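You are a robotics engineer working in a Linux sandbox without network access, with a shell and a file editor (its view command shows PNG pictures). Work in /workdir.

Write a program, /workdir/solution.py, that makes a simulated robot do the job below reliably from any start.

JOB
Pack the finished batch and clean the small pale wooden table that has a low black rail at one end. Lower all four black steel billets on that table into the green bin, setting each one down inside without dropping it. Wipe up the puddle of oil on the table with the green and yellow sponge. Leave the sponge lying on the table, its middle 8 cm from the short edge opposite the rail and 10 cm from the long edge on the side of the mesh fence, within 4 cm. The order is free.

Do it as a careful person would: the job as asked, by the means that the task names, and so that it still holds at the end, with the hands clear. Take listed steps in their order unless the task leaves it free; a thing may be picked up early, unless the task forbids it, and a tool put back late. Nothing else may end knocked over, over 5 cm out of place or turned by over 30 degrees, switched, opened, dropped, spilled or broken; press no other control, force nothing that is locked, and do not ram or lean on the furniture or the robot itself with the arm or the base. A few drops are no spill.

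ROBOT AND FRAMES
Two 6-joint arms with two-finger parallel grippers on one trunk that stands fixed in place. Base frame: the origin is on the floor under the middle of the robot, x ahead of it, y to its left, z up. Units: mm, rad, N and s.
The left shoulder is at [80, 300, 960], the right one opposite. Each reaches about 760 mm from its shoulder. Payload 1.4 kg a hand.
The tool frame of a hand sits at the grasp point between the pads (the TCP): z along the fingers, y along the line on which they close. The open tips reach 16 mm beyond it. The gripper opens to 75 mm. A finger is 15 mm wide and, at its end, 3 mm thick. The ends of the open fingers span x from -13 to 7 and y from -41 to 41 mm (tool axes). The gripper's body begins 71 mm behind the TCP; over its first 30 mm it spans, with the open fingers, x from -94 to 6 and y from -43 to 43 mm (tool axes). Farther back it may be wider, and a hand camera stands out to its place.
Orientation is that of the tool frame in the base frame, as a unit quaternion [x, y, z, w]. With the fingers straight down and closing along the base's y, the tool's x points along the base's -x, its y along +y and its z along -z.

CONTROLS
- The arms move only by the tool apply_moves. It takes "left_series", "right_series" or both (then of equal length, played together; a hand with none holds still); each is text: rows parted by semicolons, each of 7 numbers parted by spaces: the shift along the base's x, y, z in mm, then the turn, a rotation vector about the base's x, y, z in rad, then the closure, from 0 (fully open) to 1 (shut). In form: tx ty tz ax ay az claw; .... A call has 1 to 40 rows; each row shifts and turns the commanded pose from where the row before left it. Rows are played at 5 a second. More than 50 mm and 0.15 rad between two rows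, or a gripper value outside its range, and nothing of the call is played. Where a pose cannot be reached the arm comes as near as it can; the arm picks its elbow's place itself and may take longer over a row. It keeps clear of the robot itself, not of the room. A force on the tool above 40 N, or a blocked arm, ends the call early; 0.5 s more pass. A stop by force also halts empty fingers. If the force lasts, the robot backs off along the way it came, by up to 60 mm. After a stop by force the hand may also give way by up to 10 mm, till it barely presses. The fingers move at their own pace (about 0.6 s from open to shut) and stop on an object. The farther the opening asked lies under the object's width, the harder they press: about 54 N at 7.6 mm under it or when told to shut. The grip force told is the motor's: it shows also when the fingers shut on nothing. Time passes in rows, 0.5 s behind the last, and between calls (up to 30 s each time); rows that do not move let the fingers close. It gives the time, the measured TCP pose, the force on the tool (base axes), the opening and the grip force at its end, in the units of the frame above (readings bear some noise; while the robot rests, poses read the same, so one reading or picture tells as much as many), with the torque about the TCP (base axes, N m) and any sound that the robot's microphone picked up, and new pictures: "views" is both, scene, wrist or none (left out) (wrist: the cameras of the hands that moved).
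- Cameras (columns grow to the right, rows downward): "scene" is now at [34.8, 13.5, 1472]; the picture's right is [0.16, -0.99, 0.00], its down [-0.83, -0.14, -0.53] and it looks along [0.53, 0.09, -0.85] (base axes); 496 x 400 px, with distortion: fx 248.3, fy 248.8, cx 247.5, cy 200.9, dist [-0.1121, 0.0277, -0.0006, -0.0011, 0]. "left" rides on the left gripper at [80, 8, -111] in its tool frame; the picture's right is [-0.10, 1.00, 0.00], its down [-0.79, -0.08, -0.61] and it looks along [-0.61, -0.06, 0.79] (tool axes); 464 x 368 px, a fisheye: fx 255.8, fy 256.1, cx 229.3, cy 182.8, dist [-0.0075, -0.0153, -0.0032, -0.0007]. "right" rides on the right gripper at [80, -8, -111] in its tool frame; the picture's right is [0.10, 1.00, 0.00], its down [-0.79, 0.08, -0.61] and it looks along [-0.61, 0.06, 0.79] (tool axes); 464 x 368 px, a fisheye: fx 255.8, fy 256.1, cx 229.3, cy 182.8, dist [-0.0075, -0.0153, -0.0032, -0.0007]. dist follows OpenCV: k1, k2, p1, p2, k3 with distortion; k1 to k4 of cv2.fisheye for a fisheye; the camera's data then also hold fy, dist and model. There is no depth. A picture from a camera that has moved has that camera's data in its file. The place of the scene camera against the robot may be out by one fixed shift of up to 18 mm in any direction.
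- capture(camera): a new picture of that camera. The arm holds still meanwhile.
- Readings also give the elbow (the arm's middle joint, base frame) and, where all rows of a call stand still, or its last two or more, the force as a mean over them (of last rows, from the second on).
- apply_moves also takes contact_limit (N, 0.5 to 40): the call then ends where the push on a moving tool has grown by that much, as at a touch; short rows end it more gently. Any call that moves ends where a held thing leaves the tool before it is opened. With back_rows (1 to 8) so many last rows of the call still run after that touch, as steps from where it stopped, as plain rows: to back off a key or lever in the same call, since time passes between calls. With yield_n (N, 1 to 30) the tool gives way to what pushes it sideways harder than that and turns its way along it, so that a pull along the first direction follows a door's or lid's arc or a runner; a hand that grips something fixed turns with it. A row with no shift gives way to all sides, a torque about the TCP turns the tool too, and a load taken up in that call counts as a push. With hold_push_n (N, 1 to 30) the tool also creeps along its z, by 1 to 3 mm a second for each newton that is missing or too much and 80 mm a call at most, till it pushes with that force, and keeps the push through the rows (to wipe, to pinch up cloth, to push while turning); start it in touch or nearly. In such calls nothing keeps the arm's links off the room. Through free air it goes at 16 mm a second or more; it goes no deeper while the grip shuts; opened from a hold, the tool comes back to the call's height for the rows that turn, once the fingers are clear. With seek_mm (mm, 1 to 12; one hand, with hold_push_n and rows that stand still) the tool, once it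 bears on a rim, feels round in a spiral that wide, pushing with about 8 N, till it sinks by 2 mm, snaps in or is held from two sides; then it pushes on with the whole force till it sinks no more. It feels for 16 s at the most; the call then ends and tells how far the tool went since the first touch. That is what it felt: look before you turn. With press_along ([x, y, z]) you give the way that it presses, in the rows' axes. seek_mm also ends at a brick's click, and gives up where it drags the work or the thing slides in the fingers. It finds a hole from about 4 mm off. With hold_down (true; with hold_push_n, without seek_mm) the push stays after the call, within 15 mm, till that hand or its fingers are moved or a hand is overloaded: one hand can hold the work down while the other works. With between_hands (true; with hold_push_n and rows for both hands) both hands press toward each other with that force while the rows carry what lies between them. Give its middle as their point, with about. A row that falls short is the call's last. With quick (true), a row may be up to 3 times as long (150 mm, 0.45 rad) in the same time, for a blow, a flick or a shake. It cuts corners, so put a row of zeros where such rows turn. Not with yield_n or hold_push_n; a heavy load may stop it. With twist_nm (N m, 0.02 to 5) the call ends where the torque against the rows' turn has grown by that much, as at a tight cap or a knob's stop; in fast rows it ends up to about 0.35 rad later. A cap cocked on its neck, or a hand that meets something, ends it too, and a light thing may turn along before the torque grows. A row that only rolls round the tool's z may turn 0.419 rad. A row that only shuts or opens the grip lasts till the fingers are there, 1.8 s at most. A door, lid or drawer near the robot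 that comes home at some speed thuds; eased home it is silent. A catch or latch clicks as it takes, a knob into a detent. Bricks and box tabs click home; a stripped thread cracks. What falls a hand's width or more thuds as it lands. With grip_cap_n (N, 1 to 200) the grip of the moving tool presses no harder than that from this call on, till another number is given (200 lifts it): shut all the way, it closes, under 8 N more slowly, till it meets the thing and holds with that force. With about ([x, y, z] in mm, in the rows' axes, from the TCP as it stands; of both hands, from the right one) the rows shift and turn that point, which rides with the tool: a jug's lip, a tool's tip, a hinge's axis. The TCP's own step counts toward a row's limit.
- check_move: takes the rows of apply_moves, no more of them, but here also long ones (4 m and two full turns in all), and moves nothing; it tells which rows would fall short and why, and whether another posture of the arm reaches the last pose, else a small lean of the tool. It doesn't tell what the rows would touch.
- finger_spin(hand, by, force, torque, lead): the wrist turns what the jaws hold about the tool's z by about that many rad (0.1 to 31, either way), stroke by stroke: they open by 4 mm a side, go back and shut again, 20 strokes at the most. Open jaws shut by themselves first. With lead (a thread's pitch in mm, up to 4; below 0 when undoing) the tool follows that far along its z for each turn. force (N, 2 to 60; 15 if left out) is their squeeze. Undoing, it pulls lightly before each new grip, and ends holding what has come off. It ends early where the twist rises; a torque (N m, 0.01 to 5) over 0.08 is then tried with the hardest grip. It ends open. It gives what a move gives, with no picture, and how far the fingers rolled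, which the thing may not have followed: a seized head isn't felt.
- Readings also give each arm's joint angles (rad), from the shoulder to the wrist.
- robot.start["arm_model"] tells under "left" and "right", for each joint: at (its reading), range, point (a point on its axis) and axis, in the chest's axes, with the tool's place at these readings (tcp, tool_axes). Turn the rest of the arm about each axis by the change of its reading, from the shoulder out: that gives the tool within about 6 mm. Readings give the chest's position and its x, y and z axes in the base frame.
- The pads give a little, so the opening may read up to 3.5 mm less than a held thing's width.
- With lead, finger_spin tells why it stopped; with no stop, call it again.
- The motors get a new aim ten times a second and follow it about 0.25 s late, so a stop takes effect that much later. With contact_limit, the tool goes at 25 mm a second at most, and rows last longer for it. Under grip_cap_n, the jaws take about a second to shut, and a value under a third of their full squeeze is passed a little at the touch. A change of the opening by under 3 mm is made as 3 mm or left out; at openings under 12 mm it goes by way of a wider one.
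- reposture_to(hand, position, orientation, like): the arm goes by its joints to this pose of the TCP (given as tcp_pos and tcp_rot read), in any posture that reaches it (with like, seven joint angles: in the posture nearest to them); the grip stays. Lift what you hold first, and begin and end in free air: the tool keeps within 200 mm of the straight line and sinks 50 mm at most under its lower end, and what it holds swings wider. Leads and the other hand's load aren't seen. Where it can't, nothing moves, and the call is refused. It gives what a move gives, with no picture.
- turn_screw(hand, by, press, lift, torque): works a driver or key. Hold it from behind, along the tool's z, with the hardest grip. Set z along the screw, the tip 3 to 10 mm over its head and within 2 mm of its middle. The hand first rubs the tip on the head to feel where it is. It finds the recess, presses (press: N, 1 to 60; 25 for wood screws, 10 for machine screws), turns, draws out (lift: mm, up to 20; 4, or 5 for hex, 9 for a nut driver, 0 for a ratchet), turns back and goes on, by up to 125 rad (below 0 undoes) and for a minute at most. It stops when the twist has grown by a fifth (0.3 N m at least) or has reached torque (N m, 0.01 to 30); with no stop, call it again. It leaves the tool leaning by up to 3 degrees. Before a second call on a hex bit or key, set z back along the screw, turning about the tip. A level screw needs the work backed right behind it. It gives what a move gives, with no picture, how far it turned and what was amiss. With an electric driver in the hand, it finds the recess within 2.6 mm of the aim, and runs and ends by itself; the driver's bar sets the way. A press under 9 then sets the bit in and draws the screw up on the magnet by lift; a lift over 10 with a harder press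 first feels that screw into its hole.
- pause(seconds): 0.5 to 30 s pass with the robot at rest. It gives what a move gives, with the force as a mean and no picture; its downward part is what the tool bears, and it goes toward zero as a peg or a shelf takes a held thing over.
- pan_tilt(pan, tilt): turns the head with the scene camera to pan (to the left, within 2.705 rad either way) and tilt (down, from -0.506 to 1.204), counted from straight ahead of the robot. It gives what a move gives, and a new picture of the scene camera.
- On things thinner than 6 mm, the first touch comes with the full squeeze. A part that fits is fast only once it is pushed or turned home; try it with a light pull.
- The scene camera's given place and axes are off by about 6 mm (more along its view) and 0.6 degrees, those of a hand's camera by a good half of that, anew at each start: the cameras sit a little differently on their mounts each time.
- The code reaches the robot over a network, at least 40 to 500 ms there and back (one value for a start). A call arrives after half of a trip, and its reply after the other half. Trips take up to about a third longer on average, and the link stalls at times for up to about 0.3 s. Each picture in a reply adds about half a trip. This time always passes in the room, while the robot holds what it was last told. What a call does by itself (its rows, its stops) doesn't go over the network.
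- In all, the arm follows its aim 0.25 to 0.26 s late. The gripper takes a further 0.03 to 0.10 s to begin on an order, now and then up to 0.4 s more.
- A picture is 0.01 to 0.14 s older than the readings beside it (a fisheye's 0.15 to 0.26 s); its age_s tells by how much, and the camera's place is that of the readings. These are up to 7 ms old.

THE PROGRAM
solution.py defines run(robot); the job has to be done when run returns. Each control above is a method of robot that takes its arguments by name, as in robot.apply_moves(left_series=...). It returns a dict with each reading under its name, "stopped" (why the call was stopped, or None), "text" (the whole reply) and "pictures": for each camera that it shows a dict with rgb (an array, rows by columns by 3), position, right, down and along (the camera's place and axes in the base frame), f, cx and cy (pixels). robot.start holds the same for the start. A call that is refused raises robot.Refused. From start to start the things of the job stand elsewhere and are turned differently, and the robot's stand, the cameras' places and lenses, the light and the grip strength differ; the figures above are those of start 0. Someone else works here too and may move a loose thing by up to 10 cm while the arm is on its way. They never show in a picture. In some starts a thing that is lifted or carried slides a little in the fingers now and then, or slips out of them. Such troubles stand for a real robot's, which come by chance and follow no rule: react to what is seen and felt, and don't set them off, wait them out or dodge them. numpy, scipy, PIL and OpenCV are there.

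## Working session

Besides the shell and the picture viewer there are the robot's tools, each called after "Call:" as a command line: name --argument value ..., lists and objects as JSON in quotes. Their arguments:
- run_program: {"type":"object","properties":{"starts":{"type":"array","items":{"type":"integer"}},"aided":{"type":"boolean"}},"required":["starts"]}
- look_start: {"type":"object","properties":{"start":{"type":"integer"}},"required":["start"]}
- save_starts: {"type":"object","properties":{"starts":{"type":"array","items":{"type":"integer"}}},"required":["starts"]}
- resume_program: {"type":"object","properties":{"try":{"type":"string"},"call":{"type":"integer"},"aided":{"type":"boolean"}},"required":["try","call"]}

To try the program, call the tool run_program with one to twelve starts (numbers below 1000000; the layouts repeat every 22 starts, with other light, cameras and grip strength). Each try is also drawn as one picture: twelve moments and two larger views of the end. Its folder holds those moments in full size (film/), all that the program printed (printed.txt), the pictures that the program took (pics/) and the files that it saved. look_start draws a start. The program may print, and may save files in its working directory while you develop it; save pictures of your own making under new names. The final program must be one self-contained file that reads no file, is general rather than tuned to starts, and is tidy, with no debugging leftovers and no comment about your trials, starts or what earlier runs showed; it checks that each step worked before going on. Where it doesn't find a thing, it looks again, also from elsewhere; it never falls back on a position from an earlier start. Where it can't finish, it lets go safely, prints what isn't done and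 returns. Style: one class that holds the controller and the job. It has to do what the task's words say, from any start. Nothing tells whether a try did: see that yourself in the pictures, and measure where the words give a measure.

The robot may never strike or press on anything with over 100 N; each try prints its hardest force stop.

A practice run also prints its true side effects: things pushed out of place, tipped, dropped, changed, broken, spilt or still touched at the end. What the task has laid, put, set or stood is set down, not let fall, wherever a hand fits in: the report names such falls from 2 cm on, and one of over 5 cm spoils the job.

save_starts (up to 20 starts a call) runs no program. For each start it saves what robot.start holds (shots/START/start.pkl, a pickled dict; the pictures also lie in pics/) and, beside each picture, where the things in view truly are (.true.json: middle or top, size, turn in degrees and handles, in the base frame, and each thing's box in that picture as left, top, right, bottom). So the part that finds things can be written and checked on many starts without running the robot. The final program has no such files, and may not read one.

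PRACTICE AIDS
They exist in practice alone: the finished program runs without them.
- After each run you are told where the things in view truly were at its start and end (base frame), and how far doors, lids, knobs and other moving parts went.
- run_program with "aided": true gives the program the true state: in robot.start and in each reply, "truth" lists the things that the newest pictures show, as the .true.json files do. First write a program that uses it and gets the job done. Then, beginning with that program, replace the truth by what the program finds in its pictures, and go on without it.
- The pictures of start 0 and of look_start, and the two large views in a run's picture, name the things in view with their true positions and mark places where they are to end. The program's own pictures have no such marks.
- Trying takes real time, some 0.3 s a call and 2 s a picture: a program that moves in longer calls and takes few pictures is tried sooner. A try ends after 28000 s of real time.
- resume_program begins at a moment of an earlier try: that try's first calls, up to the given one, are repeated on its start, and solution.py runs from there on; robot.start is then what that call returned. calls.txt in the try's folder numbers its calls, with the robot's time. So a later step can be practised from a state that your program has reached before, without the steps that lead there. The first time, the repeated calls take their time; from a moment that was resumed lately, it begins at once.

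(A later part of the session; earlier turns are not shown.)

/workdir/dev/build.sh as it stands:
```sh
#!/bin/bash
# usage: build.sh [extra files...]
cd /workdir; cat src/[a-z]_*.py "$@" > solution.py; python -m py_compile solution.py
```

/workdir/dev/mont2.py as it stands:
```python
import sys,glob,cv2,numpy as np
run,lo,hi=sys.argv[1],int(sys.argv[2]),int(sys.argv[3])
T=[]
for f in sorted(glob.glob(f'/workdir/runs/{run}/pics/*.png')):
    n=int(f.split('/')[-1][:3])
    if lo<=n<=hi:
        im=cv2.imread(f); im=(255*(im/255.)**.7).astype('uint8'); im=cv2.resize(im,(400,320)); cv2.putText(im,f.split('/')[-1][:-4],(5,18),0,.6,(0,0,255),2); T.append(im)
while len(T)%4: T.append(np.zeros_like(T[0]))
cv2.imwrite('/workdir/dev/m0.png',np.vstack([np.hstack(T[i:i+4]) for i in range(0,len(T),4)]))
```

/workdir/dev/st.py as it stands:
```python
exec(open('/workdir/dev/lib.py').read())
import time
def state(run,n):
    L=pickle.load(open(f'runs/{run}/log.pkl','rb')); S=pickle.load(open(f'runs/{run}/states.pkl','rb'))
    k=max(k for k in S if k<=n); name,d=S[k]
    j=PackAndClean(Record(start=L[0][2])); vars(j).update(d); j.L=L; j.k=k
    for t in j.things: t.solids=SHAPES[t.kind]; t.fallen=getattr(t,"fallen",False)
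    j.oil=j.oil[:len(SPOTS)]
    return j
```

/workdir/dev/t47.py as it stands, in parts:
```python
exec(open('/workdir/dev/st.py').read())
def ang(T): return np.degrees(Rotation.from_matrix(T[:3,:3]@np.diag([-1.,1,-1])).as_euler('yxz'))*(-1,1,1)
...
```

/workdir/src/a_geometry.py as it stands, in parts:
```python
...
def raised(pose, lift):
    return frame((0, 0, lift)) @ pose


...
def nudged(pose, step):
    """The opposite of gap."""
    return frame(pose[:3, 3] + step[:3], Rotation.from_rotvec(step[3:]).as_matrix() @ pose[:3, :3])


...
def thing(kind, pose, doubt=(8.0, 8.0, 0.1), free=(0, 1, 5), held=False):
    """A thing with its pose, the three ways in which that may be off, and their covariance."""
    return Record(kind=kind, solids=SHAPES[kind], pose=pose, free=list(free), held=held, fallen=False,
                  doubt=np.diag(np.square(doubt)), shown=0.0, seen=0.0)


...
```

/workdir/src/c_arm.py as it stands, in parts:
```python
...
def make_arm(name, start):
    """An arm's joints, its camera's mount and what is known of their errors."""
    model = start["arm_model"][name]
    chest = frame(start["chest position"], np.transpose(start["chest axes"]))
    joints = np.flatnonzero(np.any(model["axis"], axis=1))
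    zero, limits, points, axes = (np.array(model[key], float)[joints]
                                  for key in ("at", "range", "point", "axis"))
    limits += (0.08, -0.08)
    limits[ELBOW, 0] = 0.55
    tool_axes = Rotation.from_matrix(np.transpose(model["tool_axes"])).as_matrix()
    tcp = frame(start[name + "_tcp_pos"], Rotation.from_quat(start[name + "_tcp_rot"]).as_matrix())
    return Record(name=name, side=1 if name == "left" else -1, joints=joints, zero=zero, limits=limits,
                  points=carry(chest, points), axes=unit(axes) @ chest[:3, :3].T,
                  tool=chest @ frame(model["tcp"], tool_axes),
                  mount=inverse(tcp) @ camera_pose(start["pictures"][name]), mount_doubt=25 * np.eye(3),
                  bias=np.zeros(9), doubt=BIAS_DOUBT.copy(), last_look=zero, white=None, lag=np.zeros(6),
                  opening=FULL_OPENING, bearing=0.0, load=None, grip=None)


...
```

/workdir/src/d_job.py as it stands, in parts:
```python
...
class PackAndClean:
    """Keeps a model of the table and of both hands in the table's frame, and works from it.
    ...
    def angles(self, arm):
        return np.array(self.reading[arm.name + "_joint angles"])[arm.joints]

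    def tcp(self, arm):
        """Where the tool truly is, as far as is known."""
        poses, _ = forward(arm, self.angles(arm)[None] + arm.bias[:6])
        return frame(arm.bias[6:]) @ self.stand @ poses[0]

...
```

```bash
cd /workdir && python - <<'EOF'
import glob,json,numpy as np
np.set_printoptions(precision=2,suppress=True)
for f in sorted(glob.glob('runs/033_start219/pics/*.json')):
    d=json.load(open(f)); 
    n=int(f.split('/')[-1][:3])
    if 66<=n<240: print(f.split('/')[-1],np.array(d['position']),np.array(d['along']))
EOF
sed -n 125,175p runs/033_start219/calls.txt | awk '{printf "%s %s %s | ",$1,$2,$4}'; python dev/mont2.py 033_start219 85 150
```

```text
066_left.json [500.3  55.9 820.5] [ 0.99 -0.03 -0.12]
079_left.json [497.4  55.  811.5] [ 0.99 -0.02 -0.13]
085_left.json [233.6 -93.2 889.8] [ 0.98 -0.04 -0.2 ]
092_left.json [229.5 -90.6 817.5] [ 0.98 -0.07 -0.21]
096_left.json [228.6 -87.6 779. ] [ 0.98 -0.06 -0.21]
104_left.json [231.2 -92.  823.3] [ 0.98 -0.06 -0.2 ]
110_left.json [496.6  17.  934.3] [ 0.98 -0.12 -0.17]
117_left.json [475.5  29.5 931.2] [ 0.95 -0.1  -0.29]
121_left.json [500.7  18.9 927.1] [ 0.98 -0.12 -0.17]
128_left.json [472.1  36.9 871.3] [ 0.94 -0.11 -0.32]
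133_left.json [495.   18.6 933.5] [ 0.98 -0.12 -0.15]
137_left.json [495.   20.7 874.3] [ 0.98 -0.13 -0.14]
142_left.json [489.8  19.8 830.2] [ 0.98 -0.14 -0.16]
156_left.json [494.7  17.2 821.8] [ 0.98 -0.14 -0.16]
161_scene.json [  36.7   -0.  1472.8] [ 0.54  0.   -0.84]
165_left.json [ 262.   -57.  1032.2] [ 0.7  -0.07 -0.71]
170_left.json [246.3  -9.5 925.9] [ 0.85 -0.08 -0.52]
174_left.json [247.9  -7.8 857.5] [ 0.85 -0.08 -0.52]
178_left.json [247.4  -9.4 822.6] [ 0.85 -0.07 -0.53]
184_left.json [247.9 -10.4 864.5] [ 0.85 -0.07 -0.53]
189_left.json [418.1  45.6 964. ] [ 0.9   0.01 -0.44]
196_left.json [414.4  45.2 901.2] [ 0.9   0.02 -0.44]
202_left.json [398.9  52.3 869. ] [ 0.9   0.01 -0.44]
214_left.json [398.7  50.9 857. ] [ 0.88  0.01 -0.47]
219_left.json [244.7  94.3 939. ] [ 0.82 -0.06 -0.57]
225_left.json [246.6  99.2 865.8] [ 0.81 -0.08 -0.58]
229_left.json [247.3 100.3 830.3] [ 0.81 -0.08 -0.58]
235_left.json [248.2 100.3 875.2] [ 0.82 -0.08 -0.57]
239_left.json [425.8  41.  975.8] [ 0.82 -0.21 -0.53]
125 147.6 check_move | 126 149.3 apply_moves | 127 149.4 check_move | 128 151.2 apply_moves | 129 153.8 apply_moves | 130 153.8 check_move | 131 156.2 apply_moves | 132 157.0 apply_moves | 133 157.0 capture | 134 159.8 apply_moves | 135 159.8 check_move | 136 165.2 apply_moves | 137 165.3 capture | 138 166.8 check_move | 139 171.6 apply_moves | 140 172.3 apply_moves | 141 172.4 capture | 142 172.6 check_move | 143 175.4 apply_moves | 144 176.2 apply_moves | 145 176.3 capture | 146 176.7 check_move | 147 179.6 apply_moves | 148 180.4 apply_moves | 149 180.5 capture | 150 180.7 check_move | 151 182.6 apply_moves | 152 183.4 apply_moves | 153 183.5 capture | 154 185.2 apply_moves | 155 185.2 check_move | 156 187.6 apply_moves | 157 188.4 apply_moves | 158 188.4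 capture | 159 188.7 check_move | 160 192.9 apply_moves | 161 193.7 apply_moves | 162 194.6 apply_moves | 163 194.7 capture | 164 194.9 check_move | 165 196.7 apply_moves | 166 196.8 check_move | 167 199.3 apply_moves | 168 200.1 apply_moves | 169 200.2 capture | 170 200.4 check_move | 171 202.1 apply_moves | 172 202.2 check_move | 173 204.0 apply_moves | 174 204.7 apply_moves | 175 204.8 capture | 
```

View /workdir/dev/m0.png

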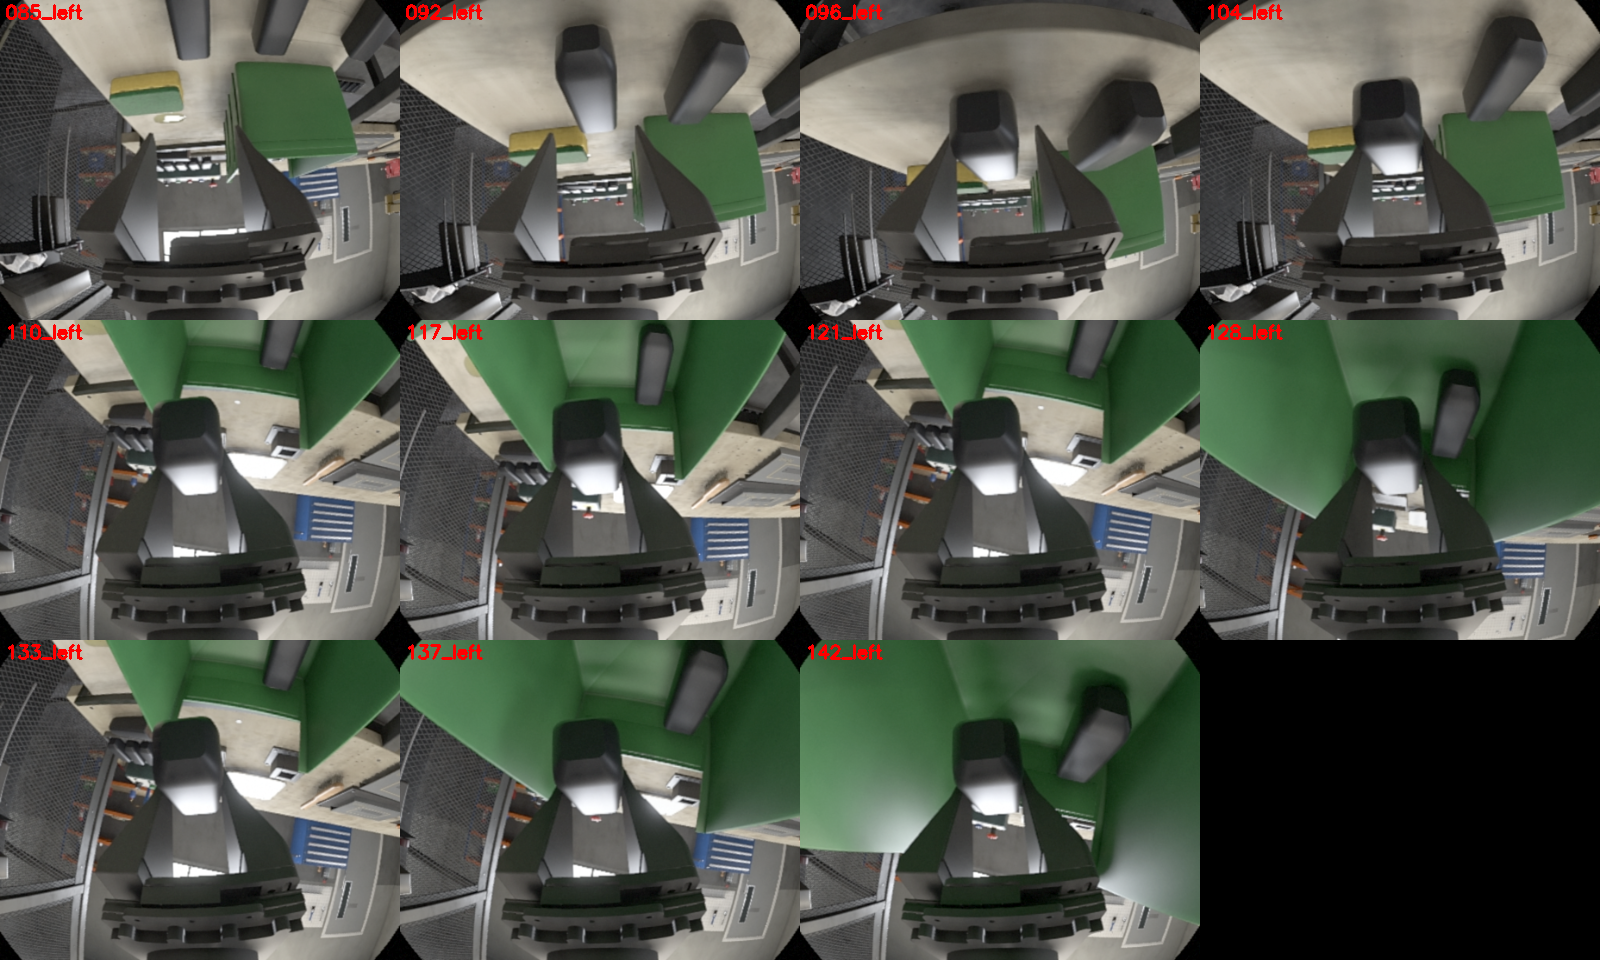

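```bash
cd /workdir && cat > solution.py <<'EOF'
import pickle
def run(robot):
    print(robot.start["text"][:1800])
    pickle.dump(robot.start, open("start.pkl", "wb"))
    r = robot.capture(camera="scene")
    print([ (t['name'], t['centre'], t.get('yaw'), t.get('tilt')) for t in r.get('truth', []) if t['name'] in ('pass bin','ground steel billet')])
EOF
```

```text
(no output)
```

Call:
resume_program --try "033_start219" --call 91 --aided true

```text
start 219: the program ran to its end; ended at 112 s after 1 calls; force stops 0; side effects: billet is still touched; sponge was laid on the spill, not wiped over it; picture: runs/035_start219/film.png
truly, at the start (base frame, mm): ground steel billet middle [369.0, -167.0, 736.0], turned 90.0 degrees; pass bin middle [580.0, 30.0, 782.0], turned 90.0 degrees; ground steel billet middle [371.0, -91.0, 736.0], turned 90.0 degrees; ground steel billet middle [366.0, -14.0, 736.0], turned 90.0 degrees; ground steel billet middle [356.0, 93.0, 736.0], turned 90.0 degrees; sponge middle [510.0, -160.0, 736.0]; billet table top [505.0, -62.0, 720.0], turned 90.0 degrees; short T-handle hex key middle [681.0, -508.0, 902.0], turned 125.0 degrees; spare clamp jaw middle [631.0, -522.0, 1141.0], turned 88.0 degrees; crumpled white rag middle [658.0, -575.0, 1040.0], its own corners [[695.0, -623.0, 1012.0], [704.0, -561.0, 1016.0], [634.0, -548.0, 1012.0], [623.0, -591.0, 1018.0]], 43% lying open; bent T-handle hex key middle [737.0, -510.0, 872.0], turned 110.0 degrees
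truly, at the end (base frame, mm): ground steel billet middle [639.0, 63.0, 740.0], turned 90.0 degrees; pass bin middle [580.0, 30.0, 782.0], turned 90.0 degrees; ground steel billet middle [629.0, 1.0, 887.0], turned 89.0 degrees; ground steel billet middle [366.0, -14.0, 736.0], turned 90.0 degrees; ground steel billet middle [356.0, 93.0, 736.0], turned 90.0 degrees; sponge middle [510.0, -160.0, 736.0]; billet table top [505.0, -62.0, 720.0], turned 90.0 degrees; flared steel billet middle [865.0, -180.0, 738.0], turned -173.0 degrees; short T-handle hex key middle [681.0, -508.0, 902.0], turned 125.0 degrees; spare clamp jaw middle [631.0, -522.0, 1141.0], turned 88.0 degrees; crumpled white rag middle [658.0, -575.0, 1040.0], its own corners [[695.0, -623.0, 1012.0], [704.0, -561.0, 1016.0], [634.0, -548.0, 1012.0], [623.0, -591.0, 1018.0]], 43% lying open; raw steel billet middle [992.0, -83.0, 740.0], turned 88.0 degrees; spare clamp jaw middle [661.0, -565.0, 1156.0], turned 98.0 degrees; raw steel billet middle [998.0, -127.0, 740.0], turned 91.0 degrees; bent T-handle hex key middle [737.0, -510.0, 872.0], turned 110.0 degrees; raw billet tray middle [995.0, -135.0, 728.0], turned 90.0 degrees
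time: 111.5
left_tcp_pos: [629.8, -0.8, 907.6]
left_tcp_rot: [-0.037, 0.928, -0.12, 0.351]
left_contact_force: [-6.0, 3.4, -8.5]
left_mean force: [-6.19, 2.94, -8.82]
left_ft_torque: [-0.02, -0.04, 0.06]
left_opening: 32.7
left_grasp_force: 58.1
left_joint angles: [0.489, 1.121, 0.0, 0.552, 0.719, 1.709, 0.515]
left_elbow: [287.9, 178.9, 1074.9]
right_tcp_pos: [332.0, -422.8, 931.0]
right_tcp_rot: [0.004, 1.0, -0.008, 0.003]
right_contact_force: [-0.6, 0.0, 0.3]
right_mean force: [-0.57, 0.3, 0.19]
right_ft_torque: [-0.01, 0.0, -0.02]
right_opening: 75.1
right_grasp_force: 0.1
right_joint angles: [-0.367, 0.26, 0.0, 1.723, 1.147, 1.583, -0.36]
right_elbow: [142.0, -331.0, 1214.9]
left joints allow a turn about the tool's z of: [0.349, -1.396]
chest position: [-0.1, 0.1, 960.0]
chest axes: [[1.0, 0.0, -0.0002], [0.0, 1.0, 0.0], [0.0002, 0.0, 1.0]]
head pan, tilt: [0.0, 0.998]
[('ground steel billet', [639.0, 63.0, 740.0], 90.0, 0), ('pass bin', [580.0, 30.0, 782.0], 90.0, 0), ('ground steel billet', [629.0, 1.0, 887.0], 89.0, 12), ('ground steel billet', [366.0, -14.0, 736.0], 90.0, 0), ('ground steel billet', [356.0, 93.0, 736.0], 90.0, 0)]
```

Call:
resume_program --try "033_start219" --call 94 --aided true

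```text
start 219: the program ran to its end; ended at 115 s after 1 calls; force stops 0; side effects: billet is still touched; sponge was laid on the spill, not wiped over it; picture: runs/036_start219/film.png
truly, at the start (base frame, mm): ground steel billet middle [369.0, -167.0, 736.0], turned 90.0 degrees; pass bin middle [580.0, 30.0, 782.0], turned 90.0 degrees; ground steel billet middle [371.0, -91.0, 736.0], turned 90.0 degrees; ground steel billet middle [366.0, -14.0, 736.0], turned 90.0 degrees; ground steel billet middle [356.0, 93.0, 736.0], turned 90.0 degrees; sponge middle [510.0, -160.0, 736.0]; billet table top [505.0, -62.0, 720.0], turned 90.0 degrees; short T-handle hex key middle [681.0, -508.0, 902.0], turned 125.0 degrees; spare clamp jaw middle [631.0, -522.0, 1141.0], turned 88.0 degrees; crumpled white rag middle [658.0, -575.0, 1040.0], its own corners [[695.0, -623.0, 1012.0], [704.0, -561.0, 1016.0], [634.0, -548.0, 1012.0], [623.0, -591.0, 1018.0]], 43% lying open; bent T-handle hex key middle [737.0, -510.0, 872.0], turned 110.0 degrees
truly, at the end (base frame, mm): ground steel billet middle [639.0, 63.0, 740.0], turned 90.0 degrees; pass bin middle [580.0, 30.0, 782.0], turned 90.0 degrees; ground steel billet middle [606.0, 15.0, 835.0], turned 91.0 degrees; ground steel billet middle [366.0, -14.0, 736.0], turned 90.0 degrees; ground steel billet middle [356.0, 93.0, 736.0], turned 90.0 degrees; sponge middle [510.0, -160.0, 736.0]; billet table top [505.0, -62.0, 720.0], turned 90.0 degrees; flared steel billet middle [865.0, -180.0, 738.0], turned -173.0 degrees; short T-handle hex key middle [681.0, -508.0, 902.0], turned 125.0 degrees; spare clamp jaw middle [631.0, -522.0, 1141.0], turned 88.0 degrees; crumpled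 white rag middle [658.0, -575.0, 1040.0], its own corners [[695.0, -623.0, 1012.0], [704.0, -561.0, 1016.0], [634.0, -548.0, 1012.0], [623.0, -591.0, 1018.0]], 43% lying open; raw steel billet middle [992.0, -83.0, 740.0], turned 88.0 degrees; spare clamp jaw middle [661.0, -565.0, 1156.0], turned 98.0 degrees; bent T-handle hex key middle [737.0, -510.0, 872.0], turned 110.0 degrees; raw steel billet middle [998.0, -127.0, 740.0], turned 91.0 degrees; raw billet tray middle [995.0, -135.0, 728.0], turned 90.0 degrees
time: 115.0
left_tcp_pos: [607.7, 12.2, 852.8]
left_tcp_rot: [-0.037, 0.953, -0.085, 0.29]
left_contact_force: [0.9, -0.2, -6.1]
left_ft_torque: [-0.07, -0.15, 0.02]
left_opening: 32.7
left_grasp_force: 58.1
left_joint angles: [0.485, 1.155, 0.0, 0.627, 0.759, 1.709, 0.52]
left_elbow: [290.9, 178.1, 1066.0]
right_tcp_pos: [331.9, -422.9, 931.0]
right_tcp_rot: [0.004, 1.0, -0.008, 0.003]
right_contact_force: [0.1, 0.1, -0.9]
right_ft_torque: [0.0, -0.02, 0.01]
right_opening: 75.1
right_grasp_force: 0.0
right_joint angles: [-0.365, 0.26, 0.0, 1.723, 1.147, 1.583, -0.36]
right_elbow: [141.9, -330.9, 1215.0]
left joints allow a turn about the tool's z of: [2.618, -1.396]
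chest position: [0.0, 0.1, 960.0]
chest axes: [[1.0, 0.0, -0.0002], [0.0, 1.0, 0.0], [0.0002, 0.0, 1.0]]
head pan, tilt: [0.0, 0.998]
stops so far: 1
stopped in row 6 (left hand): the arm was blocked; the commanded pose is now the measured one
[('ground steel billet', [639.0, 63.0, 740.0], 90.0, 0), ('pass bin', [580.0, 30.0, 782.0], 90.0, 0), ('ground steel billet', [606.0, 15.0, 835.0], 91.0, 12), ('ground steel billet', [366.0, -14.0, 736.0], 90.0, 0), ('ground steel billet', [356.0, 93.0, 736.0], 90.0, 0)]
```

Call:
resume_program --try "033_start219" --call 104 --aided true

```text
start 219: the program ran to its end; ended at 127 s after 1 calls; force stops 0; side effects: billet is still touched; pass bin is still touched; sponge was laid on the spill, not wiped over it; picture: runs/037_start219/film.png
truly, at the start (base frame, mm): ground steel billet middle [369.0, -167.0, 736.0], turned 90.0 degrees; pass bin middle [580.0, 30.0, 782.0], turned 90.0 degrees; ground steel billet middle [371.0, -91.0, 736.0], turned 90.0 degrees; ground steel billet middle [366.0, -14.0, 736.0], turned 90.0 degrees; ground steel billet middle [356.0, 93.0, 736.0], turned 90.0 degrees; sponge middle [510.0, -160.0, 736.0]; billet table top [505.0, -62.0, 720.0], turned 90.0 degrees; short T-handle hex key middle [681.0, -508.0, 902.0], turned 125.0 degrees; spare clamp jaw middle [631.0, -522.0, 1141.0], turned 88.0 degrees; crumpled white rag middle [658.0, -575.0, 1040.0], its own corners [[695.0, -623.0, 1012.0], [704.0, -561.0, 1016.0], [634.0, -548.0, 1012.0], [623.0, -591.0, 1018.0]], 43% lying open; bent T-handle hex key middle [737.0, -510.0, 872.0], turned 110.0 degrees
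truly, at the end (base frame, mm): ground steel billet middle [636.0, 64.0, 740.0], turned 90.0 degrees; pass bin middle [577.0, 31.0, 782.0], turned 90.0 degrees; ground steel billet middle [609.0, 17.0, 794.0], turned 91.0 degrees; ground steel billet middle [366.0, -14.0, 736.0], turned 90.0 degrees; ground steel billet middle [356.0, 93.0, 736.0], turned 90.0 degrees; sponge middle [510.0, -160.0, 736.0]; billet table top [505.0, -62.0, 720.0], turned 90.0 degrees; flared steel billet middle [865.0, -180.0, 738.0], turned -173.0 degrees; short T-handle hex key middle [681.0, -508.0, 902.0], turned 125.0 degrees; spare clamp jaw middle [631.0, -522.0, 1141.0], turned 88.0 degrees; crumpled white rag middle [658.0, -575.0, 1040.0], its own corners [[695.0, -623.0, 1012.0], [704.0, -561.0, 1016.0], [634.0, -548.0, 1012.0], [623.0, -591.0, 1018.0]], 43% lying open; raw steel billet middle [992.0, -83.0, 740.0], turned 88.0 degrees; spare clamp jaw middle [661.0, -565.0, 1156.0], turned 98.0 degrees; raw billet tray middle [995.0, -135.0, 728.0], turned 90.0 degrees; raw steel billet middle [998.0, -127.0, 740.0], turned 91.0 degrees; bent T-handle hex key middle [737.0, -510.0, 872.0], turned 110.0 degrees
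time: 126.7
left_tcp_pos: [609.5, 14.6, 810.9]
left_tcp_rot: [-0.051, 0.943, -0.127, 0.303]
left_contact_force: [1.3, 0.3, -0.4]
left_ft_torque: [0.27, 1.0, -0.1]
left_opening: 32.7
left_grasp_force: 58.1
left_joint angles: [0.463, 1.091, 0.0, 0.949, 0.436, 1.644, 0.546]
left_elbow: [287.9, 187.1, 1082.0]
right_tcp_pos: [331.9, -422.9, 931.0]
right_tcp_rot: [0.004, 1.0, -0.008, 0.003]
right_contact_force: [0.0, 0.1, -0.9]
right_ft_torque: [0.0, -0.03, 0.01]
right_opening: 75.1
right_grasp_force: 0.0
right_joint angles: [-0.365, 0.26, 0.0, 1.723, 1.147, 1.583, -0.36]
right_elbow: [141.9, -330.9, 1215.0]
left joints allow a turn about the tool's z of: [2.618, -1.396]
chest position: [-0.2, 0.1, 960.0]
chest axes: [[1.0, 0.0, 0.0], [0.0, 1.0, 0.0], [0.0, 0.0, 1.0]]
head pan, tilt: [0.0, 0.998]
stops so far: 2
stopped in row 11 (left hand): the arm was blocked; the commanded pose is now the measured one
[('ground steel billet', [636.0, 64.0, 740.0], 90.0, 0), ('pass bin', [577.0, 31.0, 782.0], 90.0, 0), ('ground steel billet', [609.0, 17.0, 794.0], 91.0, 15), ('ground steel billet', [366.0, -14.0, 736.0], 90.0, 0), ('ground steel billet', [356.0, 93.0, 736.0], 90.0, 0)]
```

```bash
cd /workdir && cat > solution.py <<'EOF'
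import numpy as np
def run(robot):
    def move(dz, rows):
        s = np.diff((1 - np.cos(np.linspace(0, np.pi, rows + 1))) / 2) * dz
        r = robot.apply_moves(left_series=";".join(f"0 0 {v:.3f} 0 0 0 1" for v in [*s, 0]))
        print(dz, rows, r["time"], r["left_tcp_pos"], r["left_joint angles"], r["left_contact_force"], r["stopped"], "reach" in r["text"])
        return r["stopped"]
    for rows in (30, 20, 14, 11, 8, 5):
        if move(-50, rows): break
        if move(50, 30): break
EOF
```

```text
(no output)
```

Call:
resume_program --try "033_start219" --call 91 --aided true

```text
start 219: the program ran to its end; ended at 174 s after 12 calls; force stops 0; side effects: billet is still touched; sponge was laid on the spill, not wiped over it; picture: runs/038_start219/film.png
truly, at the start (base frame, mm): ground steel billet middle [369.0, -167.0, 736.0], turned 90.0 degrees; pass bin middle [580.0, 30.0, 782.0], turned 90.0 degrees; ground steel billet middle [371.0, -91.0, 736.0], turned 90.0 degrees; ground steel billet middle [366.0, -14.0, 736.0], turned 90.0 degrees; ground steel billet middle [356.0, 93.0, 736.0], turned 90.0 degrees; sponge middle [510.0, -160.0, 736.0]; billet table top [505.0, -62.0, 720.0], turned 90.0 degrees; short T-handle hex key middle [681.0, -508.0, 902.0], turned 125.0 degrees; spare clamp jaw middle [631.0, -522.0, 1141.0], turned 88.0 degrees; crumpled white rag middle [658.0, -575.0, 1040.0], its own corners [[695.0, -623.0, 1012.0], [704.0, -561.0, 1016.0], [634.0, -548.0, 1012.0], [623.0, -591.0, 1018.0]], 43% lying open; bent T-handle hex key middle [737.0, -510.0, 872.0], turned 110.0 degrees
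truly, at the end (base frame, mm): ground steel billet middle [639.0, 63.0, 740.0], turned 90.0 degrees; pass bin middle [580.0, 30.0, 782.0], turned 90.0 degrees; ground steel billet middle [633.0, 1.0, 892.0], turned 89.0 degrees; ground steel billet middle [366.0, -14.0, 736.0], turned 90.0 degrees; ground steel billet middle [356.0, 93.0, 736.0], turned 90.0 degrees; sponge middle [510.0, -160.0, 736.0]; billet table top [505.0, -62.0, 720.0], turned 90.0 degrees; flared steel billet middle [865.0, -180.0, 738.0], turned -173.0 degrees; short T-handle hex key middle [681.0, -508.0, 902.0], turned 125.0 degrees; spare clamp jaw middle [631.0, -522.0, 1141.0], turned 88.0 degrees; crumpled white rag middle [658.0, -575.0, 1040.0], its own corners [[695.0, -623.0, 1012.0], [704.0, -561.0, 1016.0], [634.0, -548.0, 1012.0], [623.0, -591.0, 1018.0]], 43% lying open; raw steel billet middle [992.0, -83.0, 740.0], turned 88.0 degrees; spare clamp jaw middle [661.0, -565.0, 1156.0], turned 98.0 degrees; raw steel billet middle [998.0, -127.0, 740.0], turned 91.0 degrees; bent T-handle hex key middle [737.0, -510.0, 872.0], turned 110.0 degrees; raw billet tray middle [995.0, -135.0, 728.0], turned 90.0 degrees
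-50 30 118.3 [624.8, 2.0, 846.3] [0.487, 1.094, 0.0, 0.836, 0.476, 1.709, 0.515] [10.0, -5.5, -8.6] None False
50 30 125.0 [632.1, -1.4, 912.6] [0.487, 1.117, 0.0, 0.546, 0.714, 1.707, 0.515] [2.2, -1.7, -6.4] None False
-50 20 129.8 [625.0, 2.0, 847.0] [0.487, 1.093, 0.0, 0.836, 0.478, 1.707, 0.515] [10.0, -6.2, -7.8] None False
50 30 136.6 [630.4, -0.7, 911.9] [0.487, 1.1, 0.0, 0.578, 0.7, 1.707, 0.515] [-9.4, 5.8, -8.8] None False
-50 14 140.2 [624.2, 2.9, 843.0] [0.487, 1.098, 0.0, 0.838, 0.476, 1.707, 0.515] [10.5, -6.0, -7.8] None False
50 30 147.0 [632.0, -1.1, 913.0] [0.487, 1.114, 0.0, 0.55, 0.71, 1.707, 0.515] [-10.6, 5.5, -9.2] None False
-50 11 150.0 [624.6, 2.6, 842.0] [0.487, 1.103, 0.0, 0.833, 0.478, 1.707, 0.515] [11.3, -5.6, -8.4] None False
50 30 156.7 [631.6, -0.9, 913.4] [0.487, 1.105, 0.0, 0.565, 0.703, 1.707, 0.515] [-10.0, 5.3, -8.6] None False
-50 8 159.1 [624.8, 2.8, 842.7] [0.487, 1.1, 0.0, 0.836, 0.476, 1.707, 0.515] [11.9, -6.1, -7.7] None False
50 30 165.9 [632.0, -1.4, 913.7] [0.487, 1.112, 0.0, 0.552, 0.71, 1.707, 0.515] [-10.3, 5.7, -8.4] None False
-50 5 167.7 [624.8, 3.1, 840.1] [0.485, 1.105, 0.0, 0.834, 0.476, 1.707, 0.515] [10.5, -6.7, -8.0] None False
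50 30 174.4 [631.8, -1.4, 911.7] [0.487, 1.108, 0.0, 0.564, 0.702, 1.707, 0.515] [-6.4, 3.0, -8.2] None False
```

```bash
cd /workdir && cp dev/bak/solution_032.py solution.py; grep -n "PLAN\|raised" runs/034_start219/notes.txt | cut -c1-160; awk '/PLAN/{n++} n>=2 && n<=3' runs/034_start219/notes.txt | cut -c1-210 | head -70; grep -rl "blocked" runs/*/printed.txt runs/*/notes.txt 2>/dev/null
```

```text
15:PLAN left [75.9 68.7] [44.   0.  -0.5] stage None 1.5s
49:PLAN left [ 76.5 144.9] [40.   0.   0.2] stage None 1.3s
56:  !! pick raised: RuntimeError('the billet is no longer where it was')
57:  !! pack_billet raised: RuntimeError('the billet is no longer where it was')
64:PLAN left [ 71.6 221.2] [40.   0.  -0.1] stage None 1.3s
98:PLAN left [ 62.3 328.8] [20.   0.  -0.3] stage None 1.2s
130:PLAN left [100.2  75.8] [44.   0.   7.5] stage (array([ 65.2, 145.8]), 0) 3.8s
158:PLAN left [ 65.9 147.3] [16.   0.  -0.1] stage None 0.8s
PLAN left [ 76.5 144.9] [40.   0.   0.2] stage None 1.3s
>> pick
 71 go l [ 74.5 144.9 123.5] [40.   0.   0.2] off [-0.1 -2.8  8.8] [-0.6 -0.5 -0.2] F [0.8 0.  1.9] op 53.7 el 1.48 t 88.8
 73 look l [ 77.7 143.  134.3] [40.5 -0.8  0.8] d [3.2 0.8 1.9] [-0.2  0.   0.8] sd [0.9 1.  0.5] tab64/99 bin172/70 spo85/96 bil40/99 bil39/97 bil14/99 0.5s
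 75 go l [ 74.  145.2 130.3] [40.   0.   0.1] off [-0.3  0.9 -3.4] [0.3 0.1 0.2] F [ 0.9 -1.4  1.3] op 53.7 el 1.49 t 92.0
 77 go l [ 74.  145.2  58.5] [40.   0.   0.1] off [0.1 0.6 0.4] [ 0.6  0.  -0.2] F [ 0.  -0.3  1.3] op 53.7 el 1.57 t 95.0
 79 look l [ 74.5 145.2  59.4] [39.9  0.4 -0. ] d [ 0.4 -0.5  0.5] [-0.2  0.1  0. ] sd [0.4 0.8 0.4] tab53/99 bin100/83 spo56/79 bil67/2 bil69/92 bil15/99 1.4s
  !! pick raised: RuntimeError('the billet is no longer where it was')
  !! pack_billet raised: RuntimeError('the billet is no longer where it was')
>> recover
 82 go l [ 38.9 562.9 206.7] [0. 0. 0.] off [-2.3  0.1 -1.1] [-0.1  0.3 -0.2] F [-3.7 -0.5 -1.1] op 65.9 el 1.84 t 104.3
SURVEY 83 oil 534 tab84/97 bin107/89 spo36/98 bil22/99 bil14/99 bil17/99 bil22/99 
  truth let(343,301,20|0,0) bin(286,265,62|0,0) let(101,74,16|8,0) let(72,221,16|0,0) let(62,328,16|0,0) nge(216,75,16|None,None) 
  model bin(288,266,0|0) spo(215,75,0|90) bil(71,221,0|0) bil(61,328,0|0) bil(341,300,4|0) bil(101,75,0|7)
>> pack_billet
PLAN left [ 71.6 221.2] [40.   0.  -0.1] stage None 1.3s
>> pick
 85 go l [ 70. 174. 205.] [ 5.7  0.  -0. ] off [0.8 0.  2.5] [-0.3  0.   0.2] F [-4.8  6.7 -2.4] op 74.8 el 0.65 t 110.1
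 87 look l [ 70.4 173.3 207.3] [ 6.1 -0.1  0.4] d [-0.4 -0.8 -0.2] [ 0.2 -0.4  0.2] sd [1.1 1.3 0.7] tab119/99 bin107/93 spo55/97 bil52/99 bil29/95 bil49/99 0.2s
 89 go l [ 70.1 221.7 123.5] [40.   0.  -0.1] off [ 0.7 -0.9  0.2] [ 0.1 -0.4 -0. ] F [-0.2 -0.5  0.9] op 53.7 el 1.90 t 114.8
 91 look l [ 70.6 221.6 125. ] [40.1  0.2 -0.4] d [-0.1  0.7  1.2] [ 0.2  0.3 -0.2] sd [0.6 0.8 0.6] tab40/98 bin178/96 spo69/99 bil46/95 bil20/99 bil57/99 0.2s
 93 go l [ 69.8 221.6  58.5] [40.  0. -0.] off [ 0.5 -0.9 -0.8] [-0.   0.   0.1] F [ 0.  -0.5  2. ] op 53.7 el 1.97 t 118.9
 95 look l [ 70.5 221.3  57. ] [39.8 -0.1  0.1] d [ 0.2  0.5 -0.7] [-0.1  0.1  0. ] sd [0.3 0.7 0.5] tab22/97 bin95/97 spo49/99 bil67/90 bil33/97 bil41/97 0.2s
 97 go l [ 70.  221.3  23.5] [40.  0.  0.] off [-1.   1.   0.4] [-0.  -0.2  0. ] F [0.9 0.7 2. ] op 53.7 el 1.99 t 121.9
 99 look l [ 70.8 223.7  23.6] [40.2  0.1  0.1] d [2.2 0.7 0.1] [-0.  -0.1  0. ] sd [0.3 0.7 0.5] tab49/79 bin41/95 spo26/97 bil46/88 bil30/96 bil38/93 0.1s
102 go l [ 70.3 223.5  67.4] [39.9  0.1  0.1] off [ 1.8 -0.2 -0.7] [-0.1 -0.3 -0.1] F [  0.9   0.3 -10.6] op 32.7 el 1.97 t 126.9
104 look l [ 69.2 223.3  64.1] [39.8  0.1 -0.2] d [-2.9  0.  -2.6] [ 0.2  0.4 -0.2] sd [0.4 0.8 0.7] tab22/98 bin65/99 spo66/98 bil34/95 bil41/99 bil29/96 0.2s
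      load [ 71.4 223.3  41.2] [ 0.1  0.1 -0.2] pad [ 3.7  0.  18.8] true-model [-0.5  0.3  0.5] tilt 0
>> stow
SET bin [341.5 232.8   6.6] [-16.    0.   -0.1]
106 go l [339.2 239.1 173.6] [ 39.9 -16.   -0.1] off [0.4 1.4 2.9] [ 0.1 -0.5 -0.1] F [-9.6  5.4 -9.3] op 32.7 el 0.71 t 133.1
108 look l [338.5 237.8 176.9] [ 40.4 -15.3  -0.8] d [-1.2 -2.6  0.3] [ 0.6  0.  -0.4] sd [1.1 1.2 0.4] tab28/98 bin142/78 bil35/73 bil8/77 1.0s
      load [340.9 231.8 154.8] [-15.3  -0.5  -0.6] pad [ 3.7  0.  18.8] true-model [-0.8  1.5 -0.5] tilt 16
110 go l [337.4 238.4 108.6] [ 39.9 -16.   -0.5] off [ 0.5  1.1 -1.2] [-0.   0.5  0. ] F [ 6.6 -3.5 -7.4] op 32.7 el 0.91 t 138.2
112 look l [338.8 240.5 106.4] [ 39.3 -16.3  -0.3] d [ 0.9  1.  -1.1] [-0.2  0.1  0.1] sd [0.9 0.9 0.2] bin111/82 bil68/63 bil20/99 0.8s
      load [340.9 234.1  84.3] [-16.3   0.5  -0.5] pad [ 3.7  0.  18.8] true-model [-2.1 -0.   1. ] tilt 16
114 go l [337.  238.3  73.6] [ 39.9 -16.   -0.4] off [-0.7  0.1 -1.7] [0.1 0.6 0. ] F [ 0.3  0.5 -5.3] op 32.7 el 0.96 t 142.0
116 look l [338.5 242.4  72.2] [ 39.2 -16.1   0.1] d [2.2 4.  0.3] [-0.2  0.   0.3] sd [0.9 0.9 0.4] bin59/86 bil67/76 bil20/99 0.8s
      load [340.6 236.   50.2] [-16.1   0.6  -0.1] pad [ 3.7  0.  18.8] true-model [-2.8  0.1  1.2] tilt 16
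118 go l [336.8 237.8  68.2] [ 39.9 -16.   -0.5] off [-1.6  1.6 -6.4] [ 0.2 -0.1 -0.1] F [ 2.3 -0.3 -6.3] op 32.7 el 1.00 t 145.4
120 go l [336.8 237.8  36.6] [ 39.9 -16.   -0.5] off [-1.3 -1.  -0.6] [-0.  0.  0.] F [-15.1   8.6  -4.5] op 32.7 el 1.00 t 147.3
122 go l [336.8 237.8  25.6] [ 39.9 -16.   -0.5] off [2.2 0.5 3.1] [-0.1 -0.5 -0.1] F [-6.6  4.7 -5. ] op 32.7 el 0.99 t 149.1
124 go l [339.  238.3  28.8] [ 40.4 -16.1  -0.7] off [-1.8 -0.9 -4.1] [ 0.2  0.6 -0.2] F [ 0.9 -1.3  2.4] op 32.7 el 0.98 t 151.0
LETGO inbin [ 51.1 -27.   24.7] [ 39.7 -15.9  -0.2] tip 17.7 fbase 13.1 body 12.6 motor 30.5 wrist 17.9 stalk 25.2 cam 5.2 | bin [286.3 264.9] -0.5
127 go l [337.3 236.8  70.9] [ 39.7 -16.1  -0.8] off [ 0.7  1.2 -7.6] [ 0.1 -0.  -0. ] F [ 1.9 -1.7 -2.7] op 44.8 el 0.97 t 155.4
129 look l [337.4 235.6  64.7] [ 40.  -16.2  -1. ] d [-0.6 -2.5  1.3] [-0.2 -0.2 -0.2] sd [0.8 0.8 0.4] bin55/74 bil66/77 bil69/74 1.1s
  truth let(343,301,20|0,0) bin(286,265,62|0,0) let(101,74,16|8,0) let(338,228,20|-1,0) let(62,328,16|0,0) nge(216,75,16|None,None) 
  model bin(286,265,0|0) spo(215,75,0|90) bil(62,328,0|0) bil(345,301,4|0) bil(101,75,0|7) bil(340,228,4|-1)
>> pack_billet
runs/033_start219/printed.txt
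runs/036_start219/printed.txt
runs/037_start219/printed.txt
```

```bash
cd /workdir && python - <<'EOF'
exec(open('/workdir/dev/st.py').read())
j=state('034_start219',112); a=j.arms[0]
np.set_printoptions(precision=4)
print(repr(a.bias),repr(j.stand),a.lag,a.bearing,a.limits)
L=j.L
print(np.array(L[0][2]['arm_model']['left']['range']))
EOF
```

```text
array([ 0.0078, -0.0052,  0.0093,  0.0437,  0.019 , -0.0199, -2.1223, -9.8012,  9.4373]) array([[   1.    ,   -0.0001,    0.    , -281.0388],
       [   0.0001,    1.    ,    0.    ,  242.8383],
       [   0.    ,    0.    ,    1.    , -733.2688],
       [   0.    ,    0.    ,    0.    ,    1.    ]]) [-0.0025  0.0095  0.0083 -0.0055 -0.0031  0.0051] 7.7 [[-2.5031  2.9394]
 [-1.4559  1.9795]
 [ 0.55    2.9743]
 [-1.4559  1.4559]
 [ 0.1149  3.0267]
 [-1.9795  1.9795]]
[[-2.5831  3.0194]
 [-1.5359  2.0595]
 [ 0.      0.    ]
 [ 0.0349  3.0543]
 [-1.5359  1.5359]
 [ 0.0349  3.1067]
 [-2.0595  2.0595]]
```

```bash
cd /workdir && cat > dev/e14.py <<'EOF'

def run(robot):
    import pickle
    np.set_printoptions(precision=3, suppress=True, linewidth=170)
    first = pickle.load(open('/workdir/runs/034_start219/log.pkl', 'rb'))[0][2] if False else None
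    j = PackAndClean.__new__(PackAndClean)
    j.robot = robot; j.reading = robot.start; j.things = []
    arm = pickle.loads(ARM); j.arms = [arm]; j.stand = STAND
    arm.lag = np.zeros(6)
    top = j.tcp(arm); print(top[:3, 3])
    rng = np.random.default_rng(0)
    def go(name, goal, pace):
        try: j.go(arm, goal, pace=pace); e = ''
        except RuntimeError as x: e = str(x)
        print(name, j.tcp(arm)[:3, 3] - goal[:3, 3], j.angles(arm), e[:60]); return e
    for k in range(8):
        goal = nudged(top, np.r_[rng.normal(size=2) * 3, -4, rng.normal(size=3) * .01])
        if go('line', goal, 5) or go('down', raised(goal, -61), 10) or go('up', raised(top, rng.uniform(-3, 6)), 30): break
EOF
python - <<'EOF'
exec(open('/workdir/dev/st.py').read())
j=state('034_start219',112); a=j.arms[0]; a.load=thing('billet',np.eye(4)); a.load.solids=None
open('/workdir/dev/e14d.py','w').write('\nARM=%r\nSTAND=np.array(%r)\n'%(pickle.dumps(a,0),j.stand.tolist()))
EOF
dev/build.sh dev/e14d.py dev/e14.py
```

```text
(no output)
```

Call:
resume_program --try "033_start219" --call 91 --aided true

```text
start 219: the program ran to its end; ended at 164 s after 48 calls; force stops 0; side effects: billet is still touched; sponge was laid on the spill, not wiped over it; picture: runs/039_start219/film.png
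truly, at the start (base frame, mm): ground steel billet middle [369.0, -167.0, 736.0], turned 90.0 degrees; pass bin middle [580.0, 30.0, 782.0], turned 90.0 degrees; ground steel billet middle [371.0, -91.0, 736.0], turned 90.0 degrees; ground steel billet middle [366.0, -14.0, 736.0], turned 90.0 degrees; ground steel billet middle [356.0, 93.0, 736.0], turned 90.0 degrees; sponge middle [510.0, -160.0, 736.0]; billet table top [505.0, -62.0, 720.0], turned 90.0 degrees; short T-handle hex key middle [681.0, -508.0, 902.0], turned 125.0 degrees; spare clamp jaw middle [631.0, -522.0, 1141.0], turned 88.0 degrees; crumpled white rag middle [658.0, -575.0, 1040.0], its own corners [[695.0, -623.0, 1012.0], [704.0, -561.0, 1016.0], [634.0, -548.0, 1012.0], [623.0, -591.0, 1018.0]], 43% lying open; bent T-handle hex key middle [737.0, -510.0, 872.0], turned 110.0 degrees
truly, at the end (base frame, mm): ground steel billet middle [639.0, 63.0, 740.0], turned 90.0 degrees; pass bin middle [580.0, 30.0, 782.0], turned 90.0 degrees; ground steel billet middle [633.0, 1.0, 905.0], turned 89.0 degrees; ground steel billet middle [366.0, -14.0, 736.0], turned 90.0 degrees; ground steel billet middle [356.0, 93.0, 736.0], turned 90.0 degrees; sponge middle [510.0, -160.0, 736.0]; billet table top [505.0, -62.0, 720.0], turned 90.0 degrees; flared steel billet middle [865.0, -180.0, 738.0], turned -173.0 degrees; short T-handle hex key middle [681.0, -508.0, 902.0], turned 125.0 degrees; spare clamp jaw middle [631.0, -522.0, 1141.0], turned 88.0 degrees; crumpled white rag middle [658.0, -575.0, 1040.0], its own corners [[695.0, -623.0, 1012.0], [704.0, -561.0, 1016.0], [634.0, -548.0, 1012.0], [623.0, -591.0, 1018.0]], 43% lying open; raw steel billet middle [992.0, -83.0,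 740.0], turned 88.0 degrees; spare clamp jaw middle [661.0, -565.0, 1156.0], turned 98.0 degrees; bent T-handle hex key middle [737.0, -510.0, 872.0], turned 110.0 degrees; raw steel billet middle [998.0, -127.0, 740.0], turned 91.0 degrees; raw billet tray middle [995.0, -135.0, 728.0], turned 90.0 degrees
[336.156 235.991 176.402]
line [ 2.27  -1.751 -1.876] [0.49  1.138 0.545 0.703 1.707 0.506] 
down [-3.26   1.737 -9.041] [0.49  1.133 0.813 0.466 1.71  0.508] 
up [ 0.891  0.872 18.215] [0.487 1.093 0.527 0.744 1.709 0.517] 
line [ 1.135  1.1   -8.854] [0.476 1.121 0.606 0.658 1.691 0.499] 
down [-0.145 -0.848 -5.55 ] [0.482 1.136 0.805 0.447 1.702 0.508] 
up [ 1.291  1.184 -0.908] [0.487 1.1   0.613 0.67  1.712 0.518] 
line [-3.451 -0.985 -6.373] [0.496 1.054 0.717 0.632 1.698 0.52 ] 
down [0.851 1.987 1.92 ] [0.49  1.058 0.934 0.382 1.703 0.518] 
up [-0.167  1.261  2.849] [0.489 1.093 0.593 0.695 1.714 0.51 ] 
line [ 0.278 -1.934  3.588] [0.482 1.129 0.538 0.724 1.691 0.506] 
down [-0.083  1.666 -9.356] [0.478 1.152 0.775 0.489 1.695 0.511] 
up [ 1.337 -1.36  13.601] [0.49  1.114 0.511 0.745 1.709 0.513] 
line [ -2.15    2.703 -19.11 ] [0.483 1.134 0.609 0.668 1.702 0.508] 
down [-2.57  -2.368 -8.734] [0.489 1.14  0.806 0.45  1.698 0.513] 
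up [0.705 0.059 4.275] [0.489 1.107 0.557 0.716 1.712 0.518] 
line [-0.801 -0.047 -6.766] [0.492 1.11  0.609 0.688 1.707 0.52 ] 
down [-0.899  0.072 -4.734] [0.494 1.115 0.836 0.452 1.716 0.525] 
up [1.504 1.146 9.963] [0.485 1.105 0.552 0.719 1.703 0.51 ] 
line [ -1.541   0.335 -10.72 ] [0.49  1.152 0.534 0.738 1.7   0.504] 
down [ 0.299 -0.267 -5.484] [0.49  1.141 0.784 0.485 1.703 0.508] 
up [ 4.054 -0.306 12.321] [0.487 1.119 0.52  0.728 1.712 0.518] 
line [ -2.433   3.085 -14.955] [0.483 1.147 0.565 0.705 1.721 0.522] 
down [-1.874 -2.781 -5.685] [0.489 1.145 0.784 0.468 1.714 0.52 ] 
up [ 2.302 -1.411 16.477] [0.489 1.094 0.546 0.717 1.707 0.51 ]
```

```bash
cd /workdir && cat > solution.py <<'EOF'
import numpy as np
def run(robot):
    def move(rows):
        return robot.apply_moves(right_series=";".join("%.2f %.2f %.2f 0 0 0 0.5" % tuple(v) for v in rows))
    cmd = np.array(robot.start["right_tcp_pos"])
    for goal, n in (((400, -170, 900), 10), ((400, -170, 770), 10)):
        r = move([(goal - cmd) / n] * n + [(0, 0, 0)]); cmd = np.array(goal, float)
    for k in range(22):
        r = move([(0, 0, -2.5)] * 2 + [(0, 0, 0)]); cmd[2] -= 5
        print((cmd - r["right_tcp_pos"]).round(1), r["right_contact_force"], r["stopped"])
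        if r["stopped"]: break
EOF
```

```text
(no output)
```

Call:
resume_program --try "033_start219" --call 91 --aided true

```text
start 219: the program ran to its end; ended at 143 s after 24 calls; force stops 0; side effects: billet is still touched; sponge was laid on the spill, not wiped over it; picture: runs/040_start219/film.png
truly, at the start (base frame, mm): ground steel billet middle [369.0, -167.0, 736.0], turned 90.0 degrees; pass bin middle [580.0, 30.0, 782.0], turned 90.0 degrees; ground steel billet middle [371.0, -91.0, 736.0], turned 90.0 degrees; ground steel billet middle [366.0, -14.0, 736.0], turned 90.0 degrees; ground steel billet middle [356.0, 93.0, 736.0], turned 90.0 degrees; sponge middle [510.0, -160.0, 736.0]; billet table top [505.0, -62.0, 720.0], turned 90.0 degrees; short T-handle hex key middle [681.0, -508.0, 902.0], turned 125.0 degrees; spare clamp jaw middle [631.0, -522.0, 1141.0], turned 88.0 degrees; crumpled white rag middle [658.0, -575.0, 1040.0], its own corners [[695.0, -623.0, 1012.0], [704.0, -561.0, 1016.0], [634.0, -548.0, 1012.0], [623.0, -591.0, 1018.0]], 43% lying open; bent T-handle hex key middle [737.0, -510.0, 872.0], turned 110.0 degrees
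truly, at the end (base frame, mm): ground steel billet middle [639.0, 63.0, 740.0], turned 90.0 degrees; pass bin middle [580.0, 30.0, 782.0], turned 90.0 degrees; ground steel billet middle [630.0, 1.0, 889.0], turned 89.0 degrees; ground steel billet middle [366.0, -14.0, 736.0], turned 90.0 degrees; ground steel billet middle [356.0, 93.0, 736.0], turned 90.0 degrees; sponge middle [510.0, -160.0, 736.0]; billet table top [505.0, -62.0, 720.0], turned 90.0 degrees; flared steel billet middle [865.0, -180.0, 738.0], turned -173.0 degrees; raw steel billet middle [992.0, -83.0, 740.0], turned 88.0 degrees; raw steel billet middle [998.0, -127.0, 740.0], turned 91.0 degrees; raw billet tray middle [995.0, -135.0, 728.0], turned 90.0 degrees; raw steel billet middle [992.0, -171.0, 740.0], turned 90.0 degrees
[-1.4 -1.  -4.7] [-0.8, -0.2, 1.4] None
[-1.4 -0.8 -3.9] [0.5, -0.3, 2.2] None
[-2.1 -1.1 -3.9] [0.3, 0.4, 2.0] None
[-1.9 -1.2 -4.1] [-0.6, -1.0, 1.2] None
[-1.8 -1.3 -5.3] [0.5, -0.2, 1.6] None
[-1.9 -0.5 -4.7] [0.4, 0.3, 1.6] None
[-1.4 -0.4 -4.6] [-1.1, 0.3, 2.1] None
[-1.9 -0.7 -6.1] [-0.4, -0.7, 2.2] None
[ -1.9  -0.8 -10.8] [-1.4, -0.8, 6.2] None
[ -1.8  -0.9 -15.6] [-3.5, -1.9, 9.0] None
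[ -1.9  -1.  -20.2] [-4.0, -2.3, 11.0] None
[ -1.9  -1.1 -24.9] [-4.0, -1.3, 14.1] None
[ -1.7  -1.4 -29.6] [-4.5, -2.2, 15.5] None
[ -1.7  -1.4 -34.3] [-5.0, -2.7, 18.9] None
[ -1.9  -1.3 -39.1] [-5.3, -2.1, 20.3] None
[ -2.   -1.4 -43.7] [-5.3, -3.4, 22.7] None
[ -2.1  -1.3 -48.5] [-5.5, -2.6, 25.7] None
[ -2.   -1.4 -53.3] [-4.5, -3.4, 27.1] None
[ -2.   -1.4 -58. ] [-5.8, -2.1, 30.1] None
[ -1.7  -1.2 -62.4] [-4.5, -2.4, 32.6] None
[ -0.1  -0.5 -64.5] [-5.5, -3.3, 33.3] None
[ -0.1  -0.5 -69.2] [-5.9, -3.6, 36.4] None
```

```bash
cd /workdir && cat > solution.py <<'EOF'
import numpy as np
def run(robot):
    last = np.array(robot.start["left_tcp_pos"])
    def move(v, rows, tail=1):
        nonlocal last
        v = np.r_[v, np.zeros(6 - len(v))] / rows
        r = robot.apply_moves(left_series=";".join([" ".join("%.4f" % x for x in v) + " 1"] * rows + ["0 0 0 0 0 0 1"] * tail))
        now = np.array(r["left_tcp_pos"]); print(v[:3] * rows, rows, (now - last).round(1), r["left_contact_force"], r["stopped"]); last = now
        return r["stopped"]
    for size in (6, 12, 20, 28):
        for rows in (2, 5):
            if move((0, 0, -size), rows) or move((0, 0, size), rows): return
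    for v in ((6, -3, 0), (-12, 6, 0), (12, -6, 0), (-6, 3, 0), (0, 0, 30), (0, 0, 20), (0, 0, -50)):
        if move(v, 4): return
EOF
```

```text
(no output)
```

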